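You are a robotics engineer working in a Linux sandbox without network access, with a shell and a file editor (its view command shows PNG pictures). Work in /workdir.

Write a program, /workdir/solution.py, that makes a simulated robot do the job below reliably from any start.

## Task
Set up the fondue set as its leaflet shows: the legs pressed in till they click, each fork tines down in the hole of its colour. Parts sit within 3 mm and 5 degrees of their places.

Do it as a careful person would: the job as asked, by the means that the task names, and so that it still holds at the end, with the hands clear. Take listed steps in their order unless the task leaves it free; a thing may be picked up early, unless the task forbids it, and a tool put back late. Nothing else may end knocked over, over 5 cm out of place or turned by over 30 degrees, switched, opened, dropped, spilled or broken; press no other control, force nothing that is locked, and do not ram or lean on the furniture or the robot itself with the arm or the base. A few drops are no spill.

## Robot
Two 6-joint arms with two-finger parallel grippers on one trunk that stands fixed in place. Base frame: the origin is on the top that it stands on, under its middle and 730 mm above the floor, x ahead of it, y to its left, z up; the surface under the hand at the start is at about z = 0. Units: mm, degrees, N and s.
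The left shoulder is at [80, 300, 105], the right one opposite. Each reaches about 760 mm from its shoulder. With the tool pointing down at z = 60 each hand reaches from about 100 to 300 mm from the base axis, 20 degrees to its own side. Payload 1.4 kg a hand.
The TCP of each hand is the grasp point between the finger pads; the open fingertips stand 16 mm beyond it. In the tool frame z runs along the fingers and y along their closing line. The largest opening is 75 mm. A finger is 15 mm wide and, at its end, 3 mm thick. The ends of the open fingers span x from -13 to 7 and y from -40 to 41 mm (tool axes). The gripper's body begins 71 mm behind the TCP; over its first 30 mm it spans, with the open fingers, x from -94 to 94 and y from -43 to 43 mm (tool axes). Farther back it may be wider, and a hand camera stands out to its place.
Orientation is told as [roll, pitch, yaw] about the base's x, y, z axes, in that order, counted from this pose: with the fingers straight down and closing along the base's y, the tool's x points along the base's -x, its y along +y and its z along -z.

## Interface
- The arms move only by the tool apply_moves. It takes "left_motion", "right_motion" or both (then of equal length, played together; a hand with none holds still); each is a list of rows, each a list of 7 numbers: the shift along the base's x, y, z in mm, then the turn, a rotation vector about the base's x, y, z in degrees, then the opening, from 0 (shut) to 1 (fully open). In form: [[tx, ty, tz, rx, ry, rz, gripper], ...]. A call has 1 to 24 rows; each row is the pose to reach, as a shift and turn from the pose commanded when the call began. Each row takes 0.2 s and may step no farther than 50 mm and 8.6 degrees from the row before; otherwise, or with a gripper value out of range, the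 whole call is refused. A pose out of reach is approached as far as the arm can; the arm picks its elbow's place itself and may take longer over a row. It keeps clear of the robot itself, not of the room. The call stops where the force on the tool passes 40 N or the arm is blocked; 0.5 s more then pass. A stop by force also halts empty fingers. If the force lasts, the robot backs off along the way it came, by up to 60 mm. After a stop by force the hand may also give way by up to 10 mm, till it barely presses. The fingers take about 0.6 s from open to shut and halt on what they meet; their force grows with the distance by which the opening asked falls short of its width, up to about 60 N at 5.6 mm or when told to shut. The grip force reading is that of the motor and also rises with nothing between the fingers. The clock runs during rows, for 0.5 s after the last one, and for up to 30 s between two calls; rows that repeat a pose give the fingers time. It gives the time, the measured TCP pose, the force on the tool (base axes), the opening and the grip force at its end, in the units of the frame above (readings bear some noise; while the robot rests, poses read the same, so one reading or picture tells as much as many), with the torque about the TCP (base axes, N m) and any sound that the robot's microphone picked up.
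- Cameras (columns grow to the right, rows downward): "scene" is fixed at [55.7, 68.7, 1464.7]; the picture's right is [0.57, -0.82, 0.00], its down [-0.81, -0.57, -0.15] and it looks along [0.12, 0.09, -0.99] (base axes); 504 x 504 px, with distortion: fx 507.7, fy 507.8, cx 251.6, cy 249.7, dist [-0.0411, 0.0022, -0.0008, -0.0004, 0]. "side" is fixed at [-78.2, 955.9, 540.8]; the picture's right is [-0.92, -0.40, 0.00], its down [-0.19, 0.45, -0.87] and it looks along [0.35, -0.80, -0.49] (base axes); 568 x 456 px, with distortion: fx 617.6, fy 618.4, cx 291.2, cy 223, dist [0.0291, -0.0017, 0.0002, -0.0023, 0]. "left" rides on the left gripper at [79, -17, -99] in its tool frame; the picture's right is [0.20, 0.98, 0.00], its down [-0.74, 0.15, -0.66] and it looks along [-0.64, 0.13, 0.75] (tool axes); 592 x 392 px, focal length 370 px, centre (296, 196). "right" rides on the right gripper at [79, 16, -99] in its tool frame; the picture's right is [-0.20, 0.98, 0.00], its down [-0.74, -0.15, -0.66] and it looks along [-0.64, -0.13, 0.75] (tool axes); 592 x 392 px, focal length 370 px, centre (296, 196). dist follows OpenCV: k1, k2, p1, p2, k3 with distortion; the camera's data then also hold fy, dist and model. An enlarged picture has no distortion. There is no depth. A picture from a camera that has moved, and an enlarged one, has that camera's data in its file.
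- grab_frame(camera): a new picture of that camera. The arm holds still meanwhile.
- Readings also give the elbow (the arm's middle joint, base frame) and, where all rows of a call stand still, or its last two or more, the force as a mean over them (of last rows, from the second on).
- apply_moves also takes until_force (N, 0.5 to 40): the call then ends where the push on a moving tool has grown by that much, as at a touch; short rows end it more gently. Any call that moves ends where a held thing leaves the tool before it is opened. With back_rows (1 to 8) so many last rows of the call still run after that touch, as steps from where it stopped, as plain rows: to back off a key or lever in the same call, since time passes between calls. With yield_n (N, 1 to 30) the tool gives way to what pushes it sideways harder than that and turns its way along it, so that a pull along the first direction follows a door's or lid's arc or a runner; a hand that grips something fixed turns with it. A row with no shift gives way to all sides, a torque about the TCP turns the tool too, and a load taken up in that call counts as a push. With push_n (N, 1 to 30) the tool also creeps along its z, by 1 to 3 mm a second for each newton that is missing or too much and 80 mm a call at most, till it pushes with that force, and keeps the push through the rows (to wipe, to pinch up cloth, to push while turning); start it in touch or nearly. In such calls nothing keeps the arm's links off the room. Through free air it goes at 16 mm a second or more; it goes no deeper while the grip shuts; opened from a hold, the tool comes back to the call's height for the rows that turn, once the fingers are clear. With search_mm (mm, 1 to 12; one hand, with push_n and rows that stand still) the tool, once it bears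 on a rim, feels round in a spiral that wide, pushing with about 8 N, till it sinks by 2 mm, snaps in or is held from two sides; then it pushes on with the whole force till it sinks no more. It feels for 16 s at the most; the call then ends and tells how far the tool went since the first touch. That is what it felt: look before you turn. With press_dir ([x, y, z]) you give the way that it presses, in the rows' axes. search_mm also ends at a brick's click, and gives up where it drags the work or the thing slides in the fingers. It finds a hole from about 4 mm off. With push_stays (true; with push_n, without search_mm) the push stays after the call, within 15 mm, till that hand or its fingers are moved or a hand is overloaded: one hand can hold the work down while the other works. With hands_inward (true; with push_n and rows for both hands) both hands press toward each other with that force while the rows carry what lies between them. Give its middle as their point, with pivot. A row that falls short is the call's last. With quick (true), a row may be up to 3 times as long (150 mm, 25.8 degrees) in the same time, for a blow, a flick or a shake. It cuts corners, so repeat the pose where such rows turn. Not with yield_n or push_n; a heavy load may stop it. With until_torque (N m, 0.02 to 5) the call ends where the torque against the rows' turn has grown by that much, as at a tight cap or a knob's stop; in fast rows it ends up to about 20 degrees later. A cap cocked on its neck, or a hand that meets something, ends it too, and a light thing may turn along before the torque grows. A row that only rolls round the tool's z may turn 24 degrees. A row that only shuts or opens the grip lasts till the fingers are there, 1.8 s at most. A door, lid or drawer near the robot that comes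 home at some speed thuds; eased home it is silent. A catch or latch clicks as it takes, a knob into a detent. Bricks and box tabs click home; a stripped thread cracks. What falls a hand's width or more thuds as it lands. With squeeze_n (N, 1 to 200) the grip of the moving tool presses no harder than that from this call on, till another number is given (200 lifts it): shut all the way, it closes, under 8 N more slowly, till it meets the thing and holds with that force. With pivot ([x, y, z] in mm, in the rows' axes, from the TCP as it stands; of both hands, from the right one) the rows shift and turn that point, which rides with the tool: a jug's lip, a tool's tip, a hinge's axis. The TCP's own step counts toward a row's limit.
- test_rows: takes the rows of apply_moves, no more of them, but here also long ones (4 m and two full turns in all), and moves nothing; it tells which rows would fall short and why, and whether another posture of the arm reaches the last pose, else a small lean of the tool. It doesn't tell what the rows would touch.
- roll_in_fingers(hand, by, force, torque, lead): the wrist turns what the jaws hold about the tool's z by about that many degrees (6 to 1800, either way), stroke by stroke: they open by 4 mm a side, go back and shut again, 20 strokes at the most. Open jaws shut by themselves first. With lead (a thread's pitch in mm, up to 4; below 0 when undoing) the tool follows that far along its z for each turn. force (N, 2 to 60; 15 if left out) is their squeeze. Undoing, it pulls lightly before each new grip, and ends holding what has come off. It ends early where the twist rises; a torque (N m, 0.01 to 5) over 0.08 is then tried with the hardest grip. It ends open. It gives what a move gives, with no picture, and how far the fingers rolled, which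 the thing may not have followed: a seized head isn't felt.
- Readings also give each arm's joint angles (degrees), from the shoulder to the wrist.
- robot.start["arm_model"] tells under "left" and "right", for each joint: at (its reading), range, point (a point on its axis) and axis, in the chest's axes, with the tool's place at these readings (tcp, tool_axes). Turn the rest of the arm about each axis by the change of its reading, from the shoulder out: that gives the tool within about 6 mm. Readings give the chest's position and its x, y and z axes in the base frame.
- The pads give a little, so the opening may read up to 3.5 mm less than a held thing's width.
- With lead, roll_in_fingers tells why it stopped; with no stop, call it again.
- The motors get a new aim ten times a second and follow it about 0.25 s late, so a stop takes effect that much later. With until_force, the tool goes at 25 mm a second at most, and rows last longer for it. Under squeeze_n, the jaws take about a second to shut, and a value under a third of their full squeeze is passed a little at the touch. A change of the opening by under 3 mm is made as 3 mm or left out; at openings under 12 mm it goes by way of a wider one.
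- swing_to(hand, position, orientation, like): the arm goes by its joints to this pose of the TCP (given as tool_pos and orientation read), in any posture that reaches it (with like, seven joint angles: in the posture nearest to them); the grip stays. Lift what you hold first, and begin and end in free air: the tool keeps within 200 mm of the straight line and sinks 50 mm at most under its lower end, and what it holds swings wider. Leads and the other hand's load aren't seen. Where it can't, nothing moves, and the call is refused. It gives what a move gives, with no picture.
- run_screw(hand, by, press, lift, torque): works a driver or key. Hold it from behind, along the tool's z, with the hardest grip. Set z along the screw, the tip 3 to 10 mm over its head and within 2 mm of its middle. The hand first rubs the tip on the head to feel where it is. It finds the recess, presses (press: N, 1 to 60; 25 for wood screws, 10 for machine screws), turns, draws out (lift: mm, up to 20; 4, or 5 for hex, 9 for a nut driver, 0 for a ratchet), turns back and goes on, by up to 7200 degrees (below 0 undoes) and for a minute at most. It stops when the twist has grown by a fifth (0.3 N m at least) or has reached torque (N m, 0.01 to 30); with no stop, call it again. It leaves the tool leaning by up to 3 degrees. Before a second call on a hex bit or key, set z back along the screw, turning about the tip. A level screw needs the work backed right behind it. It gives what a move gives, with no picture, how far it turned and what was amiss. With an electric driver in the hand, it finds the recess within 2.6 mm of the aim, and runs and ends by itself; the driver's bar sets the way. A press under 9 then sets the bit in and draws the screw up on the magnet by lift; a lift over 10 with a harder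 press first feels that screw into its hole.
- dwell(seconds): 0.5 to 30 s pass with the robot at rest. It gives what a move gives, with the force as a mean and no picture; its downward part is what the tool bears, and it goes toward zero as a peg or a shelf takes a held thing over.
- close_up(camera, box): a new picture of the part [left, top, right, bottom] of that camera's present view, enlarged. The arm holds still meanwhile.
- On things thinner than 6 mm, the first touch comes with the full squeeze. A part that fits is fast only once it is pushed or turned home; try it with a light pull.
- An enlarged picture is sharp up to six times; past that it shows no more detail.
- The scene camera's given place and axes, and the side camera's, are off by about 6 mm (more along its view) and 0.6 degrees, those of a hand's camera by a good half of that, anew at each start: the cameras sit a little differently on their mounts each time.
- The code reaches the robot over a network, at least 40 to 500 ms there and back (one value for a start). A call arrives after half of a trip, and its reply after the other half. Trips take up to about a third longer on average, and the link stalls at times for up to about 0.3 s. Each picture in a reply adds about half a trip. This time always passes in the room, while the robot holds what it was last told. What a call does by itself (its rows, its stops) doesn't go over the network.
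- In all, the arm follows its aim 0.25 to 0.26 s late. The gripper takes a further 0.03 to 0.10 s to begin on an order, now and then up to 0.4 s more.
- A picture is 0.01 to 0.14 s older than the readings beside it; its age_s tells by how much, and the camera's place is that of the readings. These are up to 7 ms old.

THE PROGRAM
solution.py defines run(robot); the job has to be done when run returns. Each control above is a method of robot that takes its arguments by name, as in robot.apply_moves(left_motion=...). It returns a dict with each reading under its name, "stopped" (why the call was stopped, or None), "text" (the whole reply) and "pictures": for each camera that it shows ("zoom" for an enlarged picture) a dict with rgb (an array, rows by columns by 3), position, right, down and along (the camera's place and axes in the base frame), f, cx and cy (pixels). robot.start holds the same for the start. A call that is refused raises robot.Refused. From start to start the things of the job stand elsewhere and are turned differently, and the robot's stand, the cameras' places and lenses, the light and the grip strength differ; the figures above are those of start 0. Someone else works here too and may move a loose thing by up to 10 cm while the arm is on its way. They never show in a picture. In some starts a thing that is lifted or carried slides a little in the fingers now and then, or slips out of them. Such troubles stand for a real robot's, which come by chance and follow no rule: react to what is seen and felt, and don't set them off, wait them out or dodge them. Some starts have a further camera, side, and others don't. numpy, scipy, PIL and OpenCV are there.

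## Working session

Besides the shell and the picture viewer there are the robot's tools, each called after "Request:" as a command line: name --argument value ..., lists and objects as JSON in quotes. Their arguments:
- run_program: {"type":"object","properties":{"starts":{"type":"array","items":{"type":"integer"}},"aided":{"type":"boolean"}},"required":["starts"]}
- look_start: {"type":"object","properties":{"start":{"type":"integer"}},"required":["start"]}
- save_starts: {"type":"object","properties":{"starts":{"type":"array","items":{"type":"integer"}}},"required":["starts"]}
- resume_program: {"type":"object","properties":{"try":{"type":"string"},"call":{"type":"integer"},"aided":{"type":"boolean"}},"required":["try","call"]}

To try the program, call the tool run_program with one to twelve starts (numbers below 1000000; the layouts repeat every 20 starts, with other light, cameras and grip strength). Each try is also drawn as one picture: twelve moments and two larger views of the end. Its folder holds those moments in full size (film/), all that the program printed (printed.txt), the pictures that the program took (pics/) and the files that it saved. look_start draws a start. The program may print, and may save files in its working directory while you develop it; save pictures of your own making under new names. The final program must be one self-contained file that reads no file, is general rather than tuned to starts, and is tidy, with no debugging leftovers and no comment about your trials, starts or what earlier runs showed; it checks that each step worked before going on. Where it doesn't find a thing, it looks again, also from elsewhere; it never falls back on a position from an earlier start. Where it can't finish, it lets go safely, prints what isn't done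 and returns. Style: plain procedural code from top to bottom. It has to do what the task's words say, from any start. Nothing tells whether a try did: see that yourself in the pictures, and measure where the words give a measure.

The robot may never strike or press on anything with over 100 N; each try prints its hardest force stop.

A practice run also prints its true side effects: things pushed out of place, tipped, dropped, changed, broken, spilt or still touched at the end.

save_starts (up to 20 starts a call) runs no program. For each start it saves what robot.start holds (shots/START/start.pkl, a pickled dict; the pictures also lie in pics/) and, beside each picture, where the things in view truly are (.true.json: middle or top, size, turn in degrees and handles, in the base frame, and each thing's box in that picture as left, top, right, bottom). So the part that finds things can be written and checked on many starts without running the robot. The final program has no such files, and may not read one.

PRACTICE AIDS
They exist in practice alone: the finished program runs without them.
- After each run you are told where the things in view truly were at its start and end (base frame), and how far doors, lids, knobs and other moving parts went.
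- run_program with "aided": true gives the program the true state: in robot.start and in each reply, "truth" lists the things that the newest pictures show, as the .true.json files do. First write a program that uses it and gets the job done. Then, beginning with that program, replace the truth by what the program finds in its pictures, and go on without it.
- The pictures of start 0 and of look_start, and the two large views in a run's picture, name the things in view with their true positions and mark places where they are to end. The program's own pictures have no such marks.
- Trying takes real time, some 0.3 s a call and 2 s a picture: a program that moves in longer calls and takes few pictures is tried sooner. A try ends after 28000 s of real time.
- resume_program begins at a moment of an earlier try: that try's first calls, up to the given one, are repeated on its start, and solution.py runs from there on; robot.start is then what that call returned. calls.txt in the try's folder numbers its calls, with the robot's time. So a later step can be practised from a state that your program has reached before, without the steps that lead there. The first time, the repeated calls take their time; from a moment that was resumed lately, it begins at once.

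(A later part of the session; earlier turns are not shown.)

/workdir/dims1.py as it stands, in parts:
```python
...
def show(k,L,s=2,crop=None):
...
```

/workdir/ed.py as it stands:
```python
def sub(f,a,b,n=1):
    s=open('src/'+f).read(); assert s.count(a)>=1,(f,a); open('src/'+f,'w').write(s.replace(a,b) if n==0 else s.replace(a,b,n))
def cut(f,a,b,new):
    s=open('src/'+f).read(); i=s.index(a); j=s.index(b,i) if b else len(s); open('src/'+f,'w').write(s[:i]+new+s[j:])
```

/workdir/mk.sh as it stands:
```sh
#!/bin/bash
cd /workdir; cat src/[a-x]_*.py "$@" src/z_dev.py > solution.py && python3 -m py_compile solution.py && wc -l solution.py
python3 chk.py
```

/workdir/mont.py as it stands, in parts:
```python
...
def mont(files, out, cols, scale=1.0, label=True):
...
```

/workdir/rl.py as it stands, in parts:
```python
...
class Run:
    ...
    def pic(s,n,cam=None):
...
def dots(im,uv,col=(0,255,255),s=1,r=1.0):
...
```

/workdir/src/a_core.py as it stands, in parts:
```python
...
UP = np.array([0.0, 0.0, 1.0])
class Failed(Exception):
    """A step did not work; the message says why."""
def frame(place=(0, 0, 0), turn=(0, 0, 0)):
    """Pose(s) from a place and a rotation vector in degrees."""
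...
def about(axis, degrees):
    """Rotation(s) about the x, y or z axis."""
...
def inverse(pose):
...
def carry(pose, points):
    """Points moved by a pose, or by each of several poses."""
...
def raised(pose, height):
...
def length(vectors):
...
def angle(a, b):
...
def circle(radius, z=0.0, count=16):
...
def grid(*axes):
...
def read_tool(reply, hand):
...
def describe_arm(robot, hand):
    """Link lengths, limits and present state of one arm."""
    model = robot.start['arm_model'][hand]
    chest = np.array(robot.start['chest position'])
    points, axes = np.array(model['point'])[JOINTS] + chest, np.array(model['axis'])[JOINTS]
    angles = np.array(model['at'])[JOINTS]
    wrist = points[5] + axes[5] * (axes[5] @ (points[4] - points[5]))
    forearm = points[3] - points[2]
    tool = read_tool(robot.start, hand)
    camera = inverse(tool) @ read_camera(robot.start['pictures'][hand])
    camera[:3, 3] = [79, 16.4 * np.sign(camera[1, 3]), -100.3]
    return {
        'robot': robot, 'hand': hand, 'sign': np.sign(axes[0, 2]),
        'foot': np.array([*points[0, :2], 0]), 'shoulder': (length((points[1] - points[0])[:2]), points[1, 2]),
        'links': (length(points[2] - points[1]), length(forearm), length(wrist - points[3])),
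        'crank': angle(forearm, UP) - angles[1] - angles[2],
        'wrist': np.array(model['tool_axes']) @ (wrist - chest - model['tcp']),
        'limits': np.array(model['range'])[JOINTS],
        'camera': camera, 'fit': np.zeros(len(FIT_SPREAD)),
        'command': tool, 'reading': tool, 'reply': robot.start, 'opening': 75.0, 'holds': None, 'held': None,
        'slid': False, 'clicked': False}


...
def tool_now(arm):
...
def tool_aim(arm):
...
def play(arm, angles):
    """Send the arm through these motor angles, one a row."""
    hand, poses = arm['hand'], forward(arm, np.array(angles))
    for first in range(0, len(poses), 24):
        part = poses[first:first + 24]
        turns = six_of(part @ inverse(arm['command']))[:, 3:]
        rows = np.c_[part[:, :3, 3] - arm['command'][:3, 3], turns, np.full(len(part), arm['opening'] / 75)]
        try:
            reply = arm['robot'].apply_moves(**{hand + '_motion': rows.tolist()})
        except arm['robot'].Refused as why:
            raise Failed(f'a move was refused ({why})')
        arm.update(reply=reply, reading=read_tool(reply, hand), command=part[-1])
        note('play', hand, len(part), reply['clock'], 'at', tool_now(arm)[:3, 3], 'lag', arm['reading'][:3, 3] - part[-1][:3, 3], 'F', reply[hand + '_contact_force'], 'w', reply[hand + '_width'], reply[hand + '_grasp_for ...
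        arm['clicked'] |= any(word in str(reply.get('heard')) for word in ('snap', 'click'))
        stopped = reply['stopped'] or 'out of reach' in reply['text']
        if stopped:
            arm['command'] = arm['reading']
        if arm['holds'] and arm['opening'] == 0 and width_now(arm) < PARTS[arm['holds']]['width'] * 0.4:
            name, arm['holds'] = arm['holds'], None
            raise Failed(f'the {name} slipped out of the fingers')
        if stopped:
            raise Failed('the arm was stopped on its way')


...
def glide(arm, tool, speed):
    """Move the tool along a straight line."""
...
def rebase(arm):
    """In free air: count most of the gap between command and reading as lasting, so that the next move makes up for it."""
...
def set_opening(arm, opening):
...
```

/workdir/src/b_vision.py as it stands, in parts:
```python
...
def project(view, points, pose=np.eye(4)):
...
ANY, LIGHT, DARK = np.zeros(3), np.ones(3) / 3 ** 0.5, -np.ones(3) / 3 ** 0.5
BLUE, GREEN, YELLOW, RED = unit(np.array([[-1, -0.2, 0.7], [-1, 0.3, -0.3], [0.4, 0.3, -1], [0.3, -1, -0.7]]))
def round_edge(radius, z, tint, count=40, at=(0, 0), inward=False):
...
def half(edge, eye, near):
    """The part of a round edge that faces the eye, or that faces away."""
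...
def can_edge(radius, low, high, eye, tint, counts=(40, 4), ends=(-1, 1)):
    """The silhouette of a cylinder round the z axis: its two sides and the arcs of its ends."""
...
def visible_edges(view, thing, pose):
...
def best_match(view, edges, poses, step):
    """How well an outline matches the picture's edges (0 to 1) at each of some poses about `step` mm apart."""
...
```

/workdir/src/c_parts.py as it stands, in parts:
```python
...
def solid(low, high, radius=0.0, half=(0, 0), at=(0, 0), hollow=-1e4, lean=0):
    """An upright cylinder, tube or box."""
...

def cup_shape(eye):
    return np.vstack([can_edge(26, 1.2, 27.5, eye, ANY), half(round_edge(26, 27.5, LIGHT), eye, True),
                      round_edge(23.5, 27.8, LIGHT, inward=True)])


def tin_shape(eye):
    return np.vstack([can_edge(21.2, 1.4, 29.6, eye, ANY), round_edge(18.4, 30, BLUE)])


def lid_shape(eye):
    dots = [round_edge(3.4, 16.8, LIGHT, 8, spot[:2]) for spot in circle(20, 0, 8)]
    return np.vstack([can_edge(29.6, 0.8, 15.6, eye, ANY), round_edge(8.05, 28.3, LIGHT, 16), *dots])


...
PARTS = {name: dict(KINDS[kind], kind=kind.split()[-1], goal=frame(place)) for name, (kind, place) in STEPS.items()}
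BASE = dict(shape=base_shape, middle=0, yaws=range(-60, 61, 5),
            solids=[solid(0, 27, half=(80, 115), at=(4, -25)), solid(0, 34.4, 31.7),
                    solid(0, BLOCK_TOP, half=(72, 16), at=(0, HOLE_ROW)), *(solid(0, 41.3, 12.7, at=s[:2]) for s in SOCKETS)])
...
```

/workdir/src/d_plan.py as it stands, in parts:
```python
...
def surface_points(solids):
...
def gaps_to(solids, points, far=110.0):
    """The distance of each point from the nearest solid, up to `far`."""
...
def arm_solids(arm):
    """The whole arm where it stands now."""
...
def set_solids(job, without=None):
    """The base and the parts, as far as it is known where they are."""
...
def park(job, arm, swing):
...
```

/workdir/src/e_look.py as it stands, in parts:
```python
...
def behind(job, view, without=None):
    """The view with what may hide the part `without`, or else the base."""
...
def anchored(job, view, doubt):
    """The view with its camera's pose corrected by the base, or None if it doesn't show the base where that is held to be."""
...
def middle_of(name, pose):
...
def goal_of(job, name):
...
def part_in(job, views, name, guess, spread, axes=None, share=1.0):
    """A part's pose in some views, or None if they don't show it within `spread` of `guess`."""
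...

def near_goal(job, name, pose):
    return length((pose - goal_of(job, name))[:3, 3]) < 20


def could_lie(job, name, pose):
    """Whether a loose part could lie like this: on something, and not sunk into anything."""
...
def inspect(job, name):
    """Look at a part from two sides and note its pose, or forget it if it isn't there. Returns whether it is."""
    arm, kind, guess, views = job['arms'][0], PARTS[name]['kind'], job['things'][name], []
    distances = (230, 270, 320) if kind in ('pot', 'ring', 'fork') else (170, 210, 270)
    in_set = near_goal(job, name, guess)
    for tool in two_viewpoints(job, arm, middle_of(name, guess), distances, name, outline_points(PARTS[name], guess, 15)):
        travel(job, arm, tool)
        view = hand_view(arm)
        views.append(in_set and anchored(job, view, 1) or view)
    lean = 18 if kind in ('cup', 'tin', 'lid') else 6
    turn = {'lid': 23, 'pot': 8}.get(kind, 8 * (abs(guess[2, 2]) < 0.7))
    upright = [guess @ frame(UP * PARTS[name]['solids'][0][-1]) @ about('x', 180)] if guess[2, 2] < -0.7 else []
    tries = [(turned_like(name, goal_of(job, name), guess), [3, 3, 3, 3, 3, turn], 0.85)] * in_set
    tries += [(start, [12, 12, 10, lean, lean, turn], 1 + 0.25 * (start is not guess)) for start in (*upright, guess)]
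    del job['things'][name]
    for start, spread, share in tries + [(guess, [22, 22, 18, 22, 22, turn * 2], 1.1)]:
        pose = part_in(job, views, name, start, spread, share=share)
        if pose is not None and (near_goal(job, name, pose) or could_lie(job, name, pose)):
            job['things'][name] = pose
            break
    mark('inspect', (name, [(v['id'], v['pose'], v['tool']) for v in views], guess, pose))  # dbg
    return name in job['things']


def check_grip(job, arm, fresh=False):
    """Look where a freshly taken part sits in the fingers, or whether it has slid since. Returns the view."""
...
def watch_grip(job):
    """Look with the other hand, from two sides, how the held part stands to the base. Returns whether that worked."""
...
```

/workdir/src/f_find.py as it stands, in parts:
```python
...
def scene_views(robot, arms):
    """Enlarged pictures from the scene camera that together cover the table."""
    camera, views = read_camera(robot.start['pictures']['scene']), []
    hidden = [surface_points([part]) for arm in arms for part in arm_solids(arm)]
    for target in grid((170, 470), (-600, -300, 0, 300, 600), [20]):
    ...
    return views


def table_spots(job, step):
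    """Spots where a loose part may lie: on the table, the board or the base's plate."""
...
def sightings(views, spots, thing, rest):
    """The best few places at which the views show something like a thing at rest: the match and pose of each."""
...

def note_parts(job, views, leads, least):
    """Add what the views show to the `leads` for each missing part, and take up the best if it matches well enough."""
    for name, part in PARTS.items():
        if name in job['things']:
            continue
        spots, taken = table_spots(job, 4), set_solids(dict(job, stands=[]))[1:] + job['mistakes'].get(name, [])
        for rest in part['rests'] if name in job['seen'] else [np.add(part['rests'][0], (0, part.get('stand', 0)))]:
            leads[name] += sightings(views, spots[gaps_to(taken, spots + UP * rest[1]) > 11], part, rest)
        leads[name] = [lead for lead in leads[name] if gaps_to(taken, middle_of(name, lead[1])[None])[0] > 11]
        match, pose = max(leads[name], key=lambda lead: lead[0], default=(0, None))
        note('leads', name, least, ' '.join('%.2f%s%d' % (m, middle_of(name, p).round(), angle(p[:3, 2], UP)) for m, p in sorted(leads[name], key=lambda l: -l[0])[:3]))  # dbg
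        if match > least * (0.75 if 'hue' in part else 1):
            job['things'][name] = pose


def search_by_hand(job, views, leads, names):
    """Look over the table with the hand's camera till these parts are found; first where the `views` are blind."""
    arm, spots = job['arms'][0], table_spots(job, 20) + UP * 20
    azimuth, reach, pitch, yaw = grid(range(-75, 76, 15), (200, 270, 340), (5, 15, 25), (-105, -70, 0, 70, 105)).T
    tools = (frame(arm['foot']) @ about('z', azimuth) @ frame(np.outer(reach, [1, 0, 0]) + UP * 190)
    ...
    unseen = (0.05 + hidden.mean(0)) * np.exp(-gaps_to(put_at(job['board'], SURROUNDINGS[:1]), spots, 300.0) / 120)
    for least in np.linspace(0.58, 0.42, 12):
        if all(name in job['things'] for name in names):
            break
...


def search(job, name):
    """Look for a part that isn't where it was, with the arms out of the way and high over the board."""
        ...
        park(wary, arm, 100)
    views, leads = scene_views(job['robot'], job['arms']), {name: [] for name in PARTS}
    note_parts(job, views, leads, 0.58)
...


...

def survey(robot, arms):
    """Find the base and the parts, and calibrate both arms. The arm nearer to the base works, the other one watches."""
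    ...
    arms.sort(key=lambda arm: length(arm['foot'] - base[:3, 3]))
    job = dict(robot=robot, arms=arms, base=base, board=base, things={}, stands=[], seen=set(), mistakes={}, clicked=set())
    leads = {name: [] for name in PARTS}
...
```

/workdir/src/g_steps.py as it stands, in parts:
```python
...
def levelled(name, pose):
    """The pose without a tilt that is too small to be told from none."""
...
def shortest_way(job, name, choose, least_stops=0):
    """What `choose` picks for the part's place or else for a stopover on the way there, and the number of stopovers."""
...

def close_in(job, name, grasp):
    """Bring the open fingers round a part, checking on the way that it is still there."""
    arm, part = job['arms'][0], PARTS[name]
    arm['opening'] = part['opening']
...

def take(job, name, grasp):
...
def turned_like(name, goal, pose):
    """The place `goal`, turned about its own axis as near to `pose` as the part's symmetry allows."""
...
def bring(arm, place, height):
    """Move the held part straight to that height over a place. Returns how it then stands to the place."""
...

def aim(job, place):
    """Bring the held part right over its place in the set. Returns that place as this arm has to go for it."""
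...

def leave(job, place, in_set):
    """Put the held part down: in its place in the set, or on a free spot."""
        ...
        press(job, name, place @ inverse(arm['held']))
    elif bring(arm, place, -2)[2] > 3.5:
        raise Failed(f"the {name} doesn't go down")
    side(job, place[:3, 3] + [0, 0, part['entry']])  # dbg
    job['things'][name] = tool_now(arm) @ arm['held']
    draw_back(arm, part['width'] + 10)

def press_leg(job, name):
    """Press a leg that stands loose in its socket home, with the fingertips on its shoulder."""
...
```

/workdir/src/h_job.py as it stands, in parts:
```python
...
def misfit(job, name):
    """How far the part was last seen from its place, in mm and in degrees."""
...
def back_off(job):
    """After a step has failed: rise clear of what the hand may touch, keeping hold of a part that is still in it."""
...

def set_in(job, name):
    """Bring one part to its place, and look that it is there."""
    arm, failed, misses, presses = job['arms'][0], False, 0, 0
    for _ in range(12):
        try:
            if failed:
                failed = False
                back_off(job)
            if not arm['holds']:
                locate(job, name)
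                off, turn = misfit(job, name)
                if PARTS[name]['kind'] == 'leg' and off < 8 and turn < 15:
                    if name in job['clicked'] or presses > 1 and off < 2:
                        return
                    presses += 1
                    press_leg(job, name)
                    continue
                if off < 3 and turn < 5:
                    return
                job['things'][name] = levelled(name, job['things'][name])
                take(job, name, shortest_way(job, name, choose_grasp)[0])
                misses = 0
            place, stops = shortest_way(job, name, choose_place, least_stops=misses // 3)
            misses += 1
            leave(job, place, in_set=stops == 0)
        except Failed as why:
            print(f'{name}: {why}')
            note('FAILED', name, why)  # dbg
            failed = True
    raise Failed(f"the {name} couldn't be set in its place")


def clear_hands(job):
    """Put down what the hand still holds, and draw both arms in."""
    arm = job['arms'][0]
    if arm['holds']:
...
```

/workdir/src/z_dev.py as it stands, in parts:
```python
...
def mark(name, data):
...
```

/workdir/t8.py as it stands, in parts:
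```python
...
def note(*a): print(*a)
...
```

```bash
cd /workdir && python3 - <<'E'
from ed import *
cut('e_look.py',"    tries = [(turned_like","        pose = part_in(job, views, name, start","""    near, far = [12, 12, 10, lean, lean, turn], [22, 22, 18, 22, 22, turn * 2]
    job['last'][name] = middle_of(name, job['things'].pop(name)) if name not in job['last'] else job['last'][name]
    job['things'].pop(name, None)
    for start, spread, share in [*((start, near, 1.25) for start in upright), (guess, near, 1), (guess, far, 1.1)]:
""")
sub('e_look.py',"""    job['last'][name] = middle_of(name, job['things'].pop(name)) if name not in job['last'] else job['last'][name]
    job['things'].pop(name, None)
""","    del job['things'][name]\n")
sub('e_look.py',"    in_set = near_goal(job, name, guess)\n","")
sub('e_look.py',"views.append(in_set and anchored(job, view, 1) or view)","views.append(near_goal(job, name, guess) and anchored(job, view, 1) or view)")
cut('f_find.py',"def note_parts(","def search_by_hand",'''def note_parts(job, views, leads, least):
    """Add what the views show to the `leads` for each missing part, and take up the likeliest that matches well enough."""
    for name, part in PARTS.items():
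        if name in job['things']:
            continue
        spots, taken = table_spots(job, 4), set_solids(dict(job, stands=[]))[1:] + job['mistakes'].get(name, [])
        for rest in part['rests'] if name in job['upset'] else [np.add(part['rests'][0], (0, part.get('stand', 0)))]:
            for match, pose in sightings(views, spots[gaps_to(taken, spots + UP * rest[1]) > 11], part, rest):
                way = length((middle_of(name, pose) - job['last'][name])[:2]) if name in job['last'] else 0
                leads[name].append((match - abs(rest[0] - part['rests'][0][0]) / 1000 - np.clip(way - 110, 0, 150) / 1000, pose))
        leads[name] = [(value, pose) for value, pose in leads[name] if gaps_to(taken, middle_of(name, pose)[None])[0] > 11
                       and gaps_to(taken, carry(pose, surface_points(part['solids']))).min() > -8]
        value, pose = max(leads[name], key=lambda lead: lead[0], default=(0, None))
        note('leads', name, least, ' '.join('%.2f%s%d' % (m, middle_of(name, p).round(), angle(p[:3, 2], UP)) for m, p in sorted(leads[name], key=lambda l: -l[0])[:3]))  # dbg
        if value > least * (0.75 if 'hue' in part else 1):
            job['things'][name] = pose


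''')
sub('f_find.py',"""    for least in np.linspace(0.58, 0.42, 12):
""","""    for name in set(names) & set(job['last']):
        unseen = unseen / 5 + (0.25 + hidden.mean(0)) * np.exp(-(length(spots - job['last'][name]) / 130) ** 2)
    for least in np.linspace(0.56, 0.36, 12):
""")
cut('f_find.py',"    views, leads = scene_views(job['robot']","def survey",'''    views = [dict(view, earlier=earlier) for view, earlier in zip(scene_views(job['robot'], job['arms']), job['views'])]
    leads = {name: [] for name in PARTS}
    note_parts(job, views, leads, 0.5)
    for arm in job['arms']:
        park(wary, arm, 0)
    search_by_hand(job, views, leads, [name])


def locate(job, name):
    """Find out exactly where a part is."""
    park(job, job['arms'][1], 0)
    for searches in range(6):
        if name in job['things']:
            middle = middle_of(name, job['things'][name])
            if not searches:
                job['last'][name] = middle
            if inspect(job, name):
                return
            if searches:
                job['mistakes'].setdefault(name, []).append(solid(0, 200, 12, at=middle[:2]))
        if searches > 1:
            job['upset'].add(name)
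        search(job, name)
    raise Failed(f"the {name} can't be found")


''')
sub('f_find.py',"things={}, stands=[], seen=set(), mistakes={}, clicked=set())","views=views, things={}, stands=[],\n               last={}, upset=set(), mistakes={}, clicked=set())")
# --- steps
sub('g_steps.py',"""    close_in(job, name, grasp)
    if abs(set_opening""","""    close_in(job, name, grasp)
    job['upset'].add(name)
    if abs(set_opening""")
cut('g_steps.py',"def aim(","def leave(",'''def settle(arm, place, height):
    """Bring the held part to that height over a place, making up for what the arm falls short."""
    for _ in range(5):
        rebase(arm)
        off = bring(arm, place, height)
        if length(off[:2]) < 0.7 and length(off[3:]) < 1:
            break


def aim(job, place):
    """Bring the held part right over its place in the set. Returns that place as this arm has to go for it."""
    arm = job['arms'][0]
    name, entry = arm['holds'], PARTS[arm['holds']]['entry']
    bring(arm, place, entry + 8)
    view = check_grip(job, arm)
    corrected = name != 'pot' and angle(view['tool'][:3, 2], -UP) < 48 and anchored(job, view, 1)
    watched = (arm['slid'] or not corrected) and watch_grip(job)
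    if corrected and not watched:
        place = view['pose'] @ inverse(corrected['pose']) @ place
    place = turned_like(name, place, tool_now(arm) @ arm['held'])
    settle(arm, place, entry + 3)
    return place


def held_up(arm):
    """How far the hand is held above its command, which tells how hard it presses."""
    return (tool_now(arm) - tool_aim(arm))[2, 3]


def press(job, name, tool):
    """Push a leg down, harder step by step, till it clicks."""
    arm = job['arms'][0]
    for depth in range(6, 31, 4):
        glide(arm, raised(tool, -depth), 5)
        if arm['clicked'] or held_up(arm) > 11:
            break
    if not arm['clicked']:
        raise Failed(f"the {name} doesn't click")
    job['clicked'].add(name)


def draw_back(arm, opening):
    """Stop pressing, open the fingers and draw them off the part."""
    if held_up(arm) > 1.2:
        glide(arm, tool_now(arm), 6)
    arm['holds'] = None
    set_opening(arm, opening)
    tool = tool_aim(arm)
    glide(arm, frame((-tool[:3, 2] if angle(tool[:3, 2], -UP) > 48 else UP) * 42) @ tool, 10)
    rebase(arm)


''')
sub('g_steps.py',"""    elif bring(arm, place, -2)[2] > 3.5:
        raise Failed(f"the {name} doesn't go down")
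""","""    elif bring(arm, place, -2)[2] > 3.5:
        raise Failed(f"the {name} doesn't go down")
    elif in_set and 'let_go' in part:
        settle(arm, place, -1)
""")
cut('h_job.py',"def set_in(","def clear_hands",'''def set_in(job, name):
    """Bring one part to its place, and look that it is there."""
    arm, failed, misses = job['arms'][0], False, 0
    for _ in range(14):
        try:
            if failed:
                failed = False
                back_off(job)
            if name in job['clicked']:
                job['things'][name] = goal_of(job, name)
                return
            if not arm['holds']:
                locate(job, name)
                off, turn = misfit(job, name)
                if PARTS[name]['kind'] == 'leg' and off < 8 and turn < 15:
                    press_leg(job, name)
                    continue
                if off < 3 and turn < 5:
                    return
                job['things'][name] = levelled(name, job['things'][name])
                take(job, name, shortest_way(job, name, choose_grasp)[0])
                misses = 0
            place, stops = shortest_way(job, name, choose_place, least_stops=misses // 3)
            misses += 1
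            leave(job, place, in_set=stops == 0)
        except Failed as why:
            print(f'{name}: {why}')
            note('FAILED', name, why)  # dbg
            failed = True
            if name not in job['things']:
                job['last'][name] = tool_now(arm)[:3, 3] if name in job['upset'] else job['last'].get(name, np.zeros(3))
    raise Failed(f"the {name} couldn't be set in its place")


''')
sub('h_job.py',"""            if name not in job['things']:
                job['last'][name] = tool_now(arm)[:3, 3] if name in job['upset'] else job['last'].get(name, np.zeros(3))
""","""            if arm['lost']:
                job['last'][name], arm['lost'] = tool_now(arm)[:3, 3], False
""")
sub('a_core.py',"name, arm['holds'] = arm['holds'], None","name, arm['holds'], arm['lost'] = arm['holds'], None, True")
sub('a_core.py',"'slid': False, 'clicked': False}","'slid': False, 'lost': False, 'clicked': False}")
E
./mk.sh; sed -n 1,200p t8.py | head -50
```

```text
1481 solution.py
unused: []
from t6 import *
import t6
def note(*a): print(*a)
import rl; rl.note=note
for run in sys.argv[1:]:
    views=old_views(run);T=layout(int(run.split('_')[1])%20);b=T['board'];print('==',run,b+[60,25])
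    for v,t in zip(views,grid((210,510),(-450,-150,150,450),[20])): v['target']=t;v['reach']=150
    t=time.time();m,base=max(sightings(views,grid(np.arange(200,620,4),np.arange(-600,600,4),[0]),BASE,(0,0)),key=lambda l:l[0]);print(m,six_of(base),time.time()-t)
    job=dict(base=base,board=base,things={},stands=[],seen=set(),mistakes={})
    t=time.time();note_parts(job,views,{n:[] for n in PARTS},0.58);print(time.time()-t,[n for n in PARTS if n not in job['things']])
```

```bash
cd /workdir && cat > t11.py <<'E'
# offline: repeat the scene searches of a run with the present finder. usage: t11.py run_start name [upset]
from rl import *
import rl,time
def note(*a): print(*a)
rl.note=note
class Fake:
    def __init__(s,R,n):
        s.R,s.n=R,n; s.start=dict(R.log[0][1],pictures={c:R.pic(0,c) for c in R.log[0][1]['pictures']})
    def close_up(s,**k):
        s.n+=1; return {'pictures':{'zoom':s.R.pic(s.n-1)}}
def arms_at(R,n):
    f=Fake(R,n);arms=[describe_arm(f,h) for h in ('left','right')]
    r=[r for k,r in R.log[:n] if 'left_tool_pos' in r][-1]
    for a in arms: a.update(reply=r,reading=read_tool(r,a['hand']))
    return f,arms
def tile_groups(R):
    ids=[i for i,c in R.ids() if c=='scene'];return [i for i in ids if i-1 not in ids]
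def survey_job(R):
    f,arms=arms_at(R,tile_groups(R)[0]);views=scene_views(f,arms)
    m,base=max(sightings(views,grid(np.arange(200,620,4),np.arange(-600,600,4),[0]),BASE,(0,0)),key=lambda l:l[0])
    job=dict(robot=f,arms=arms,base=base,board=base,views=views,things={},stands=[],last={},upset=set(),mistakes={},clicked=set())
    return job
if __name__=='__main__':
    R=Run(sys.argv[1]);name=sys.argv[2];job=survey_job(R);rl.note=lambda *a:0
    note_parts(job,job['views'],{n:[] for n in PARTS},0.58);rl.note=note
    for n in PARTS:
        if n==name: break
        job['things'][n]=goal_of(job,n)
    for n in PARTS: job['things'].setdefault(n,frame([0,0,-500]))
    job['last'][name]=middle_of(name,job['things'].pop(name))
    if len(sys.argv)>3: job['upset'].add(name)
    print(job['last'],job['base'][:3,3])
    for g in tile_groups(R)[1:3]:
        f,arms=arms_at(R,g);views=[dict(v,earlier=e) for v,e in zip(scene_views(f,arms),job['views'])]
        t=time.time();note_parts(job,views,{n:[] for n in PARTS},0.5);job['things'].pop(name,0)
        tr=[t for k,r in R.log[g:g+10] for t in r.get('truth',[]) if name.split()[0] in t['name']]
        print(g,round(time.time()-t),{(tuple(t['centre']),t['tilt']) for t in tr})
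E
python3 t11.py 14_20 tin u; python3 t11.py 14_54 cup u;  python3 t11.py 14_45 "leg 2" u
```

```text
{'tin': array([246.09, 235.38,  30.  ])} [376.55 240.33   0.  ]
leads tin 0.5 0.76[251. 144.  30.]0 0.62[252. 144.  20.]179 0.42[256. 142.  20.]179
77 14 {((255.0, 168.0, 25.0), 0)}
leads tin 0.5 0.31[219. 157.  32.]89 0.29[222. 147.  20.]179 0.27[215. 150.  20.]179
114 14 {((224.0, 176.0, 31.0), 90)}
{'cup': array([275.2, 292.9,  28. ])} [434.91 224.05   0.  ]
leads cup 0.5 0.67[291. 386.  28.]0 0.55[294. 389.  20.]179 0.25[305. 396.  36.]89
49 14 {((287.0, 379.0, 24.0), 0)}
{'leg 2': array([185.03, 528.91,  62.  ])} [376.15 311.6    0.  ]
leads leg 2 0.5 0.46[ 25. 619.  50.]0 0.44[ 143. -695.    8.]89 0.32[138. 190.  50.]0
232 13 {((185.0, 580.0, 60.0), 0), ((438.0, 315.0, 76.0), 0), ((351.0, 365.0, 76.0), 0)}
leads leg 2 0.5 0.79[ 27. 619.   8.]89 0.57[ 25. 625.  50.]0 0.54[ 24. 630.  50.]0
251 13 {((185.0, 580.0, 60.0), 0), ((438.0, 315.0, 76.0), 0), ((351.0, 365.0, 76.0), 0)}
```

```bash
cd /workdir && cat > t12.py <<'E'
from t11 import *
R=Run('14_20');ims=[]
for g,p,in ((114,[220,155,30]),):
    f,arms=arms_at(R,g);views=scene_views(f,arms)
    v=min(views,key=lambda v:length(v['target']-p));u=project(v,[p])[0].astype(int)
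    ims.append(cv2.resize(np.uint8(v['rgb'][max(u[1]-100,0):u[1]+100,max(u[0]-100,0):u[0]+100,::-1]),(500,500)))
R=Run('14_45');f,arms=arms_at(R,251);views=scene_views(f,arms);p=[27,619,8]
v=min(views,key=lambda v:length(v['target']-p));u=project(v,[p])[0];im=np.uint8(v['rgb'][:,:,::-1]).copy();im[v['clear']==0,2]=150;dots(im,u,r=3);ims.append(im[:500,:500])
mont(ims,'v/a.png',2,1,False)
E
python3 t12.py
```

```text
(no output)
```

View /workdir/v/a.png

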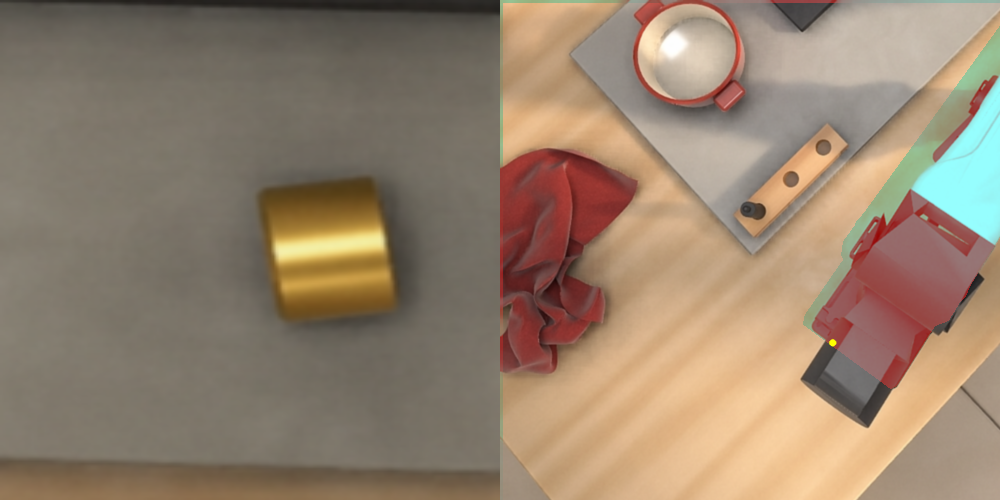

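```bash
cd /workdir && python3 - <<'E'
from ed import *
cut('c_parts.py',"def cup_shape","def lid_shape",'''def cup_shape(eye):
    rim = [half(round_edge(26, 27.5, LIGHT), eye, True), round_edge(23.5, 27.8, LIGHT, inward=True)]
    return np.vstack([can_edge(26, 1.2, 27.5, eye, ANY, (40, 6))] + (rim if angle(eye - UP * 28, UP) < 75 else []))


def tin_shape(eye):
    top = [round_edge(18.4, 30, BLUE)]
    return np.vstack([can_edge(21.2, 1.4, 29.6, eye, ANY, (40, 6))] + (top if angle(eye - UP * 30, UP) < 75 else []))


''')
sub('f_find.py',"hidden = [surface_points([part]) for arm in arms for part in arm_solids(arm)]","hidden = [np.vstack(surface_points([part]) + circle(22, 0, 6)[:, None]) for arm in arms for part in arm_solids(arm)]")
cut('e_look.py',"    upright = [guess @","    mark('inspect'",'''    flipped = guess @ frame(UP * PARTS[name]['solids'][-1 if kind == 'leg' else 0][-1]) @ about('x', 180)
    starts = [guess, flipped] if kind in ('cup', 'tin', 'leg') and guess[2, 2] < 0.7 else [guess]
    del job['things'][name]
    for spread, share in (([12, 12, 10, lean, lean, turn], 1), ([22, 22, 18, 22, 22, turn * 2], 1.1)):
        poses = [part_in(job, views, name, start, spread, share=share) for start in starts]
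        poses = [pose for pose in poses if pose is not None and (near_goal(job, name, pose) or could_lie(job, name, pose))]
        if poses:
            job['things'][name] = max(poses, key=partial(evidence, job, views, name))
            break
    pose = job['things'].get(name)  # dbg
''')
sub('e_look.py',"def near_goal(",'''def evidence(job, views, name, pose):
    """How strongly the views speak for a pose: its match, weighed by how much of the outline they show."""
    outlines = [visible_edges(behind(job, view, name), PARTS[name], pose) for view in views]
    total = sum(best_match(view, edges, pose[None], 0.7)[0] * len(edges) for view, edges in zip(views, outlines))
    return total / (sum(map(len, outlines)) + 1) ** 0.5


def near_goal(''')
E
./mk.sh; python3 t11.py 14_20 tin u; python3 t11.py 14_45 "leg 2" u
```

```text
1491 solution.py
unused: []
{'tin': array([246.07, 234.92,  30.  ])} [376.55 240.33   0.  ]
leads tin 0.5 0.77[251. 144.  30.]0 0.62[251. 144.  20.]179 0.42[256. 142.  20.]179
77 11 {((255.0, 168.0, 25.0), 0)}
leads tin 0.5 0.58[222. 148.  32.]89 0.58[219. 157.  32.]89 0.49[216. 156.  32.]89
114 10 {((224.0, 176.0, 31.0), 90)}
{'leg 2': array([185.03, 528.91,  62.  ])} [376.15 311.6    0.  ]
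leads leg 2 0.5 0.27[452. 303.  60.]0 0.18[349. 361.  77.]0 0.09[439. 448.  18.]89
232 14 {((185.0, 580.0, 60.0), 0), ((438.0, 315.0, 76.0), 0), ((351.0, 365.0, 76.0), 0)}
leads leg 2 0.5 0.27[453. 303.  60.]0 0.22[177. 479.  60.]0 0.18[350. 361.  77.]0
251 13 {((185.0, 580.0, 60.0), 0), ((438.0, 315.0, 76.0), 0), ((351.0, 365.0, 76.0), 0)}
```

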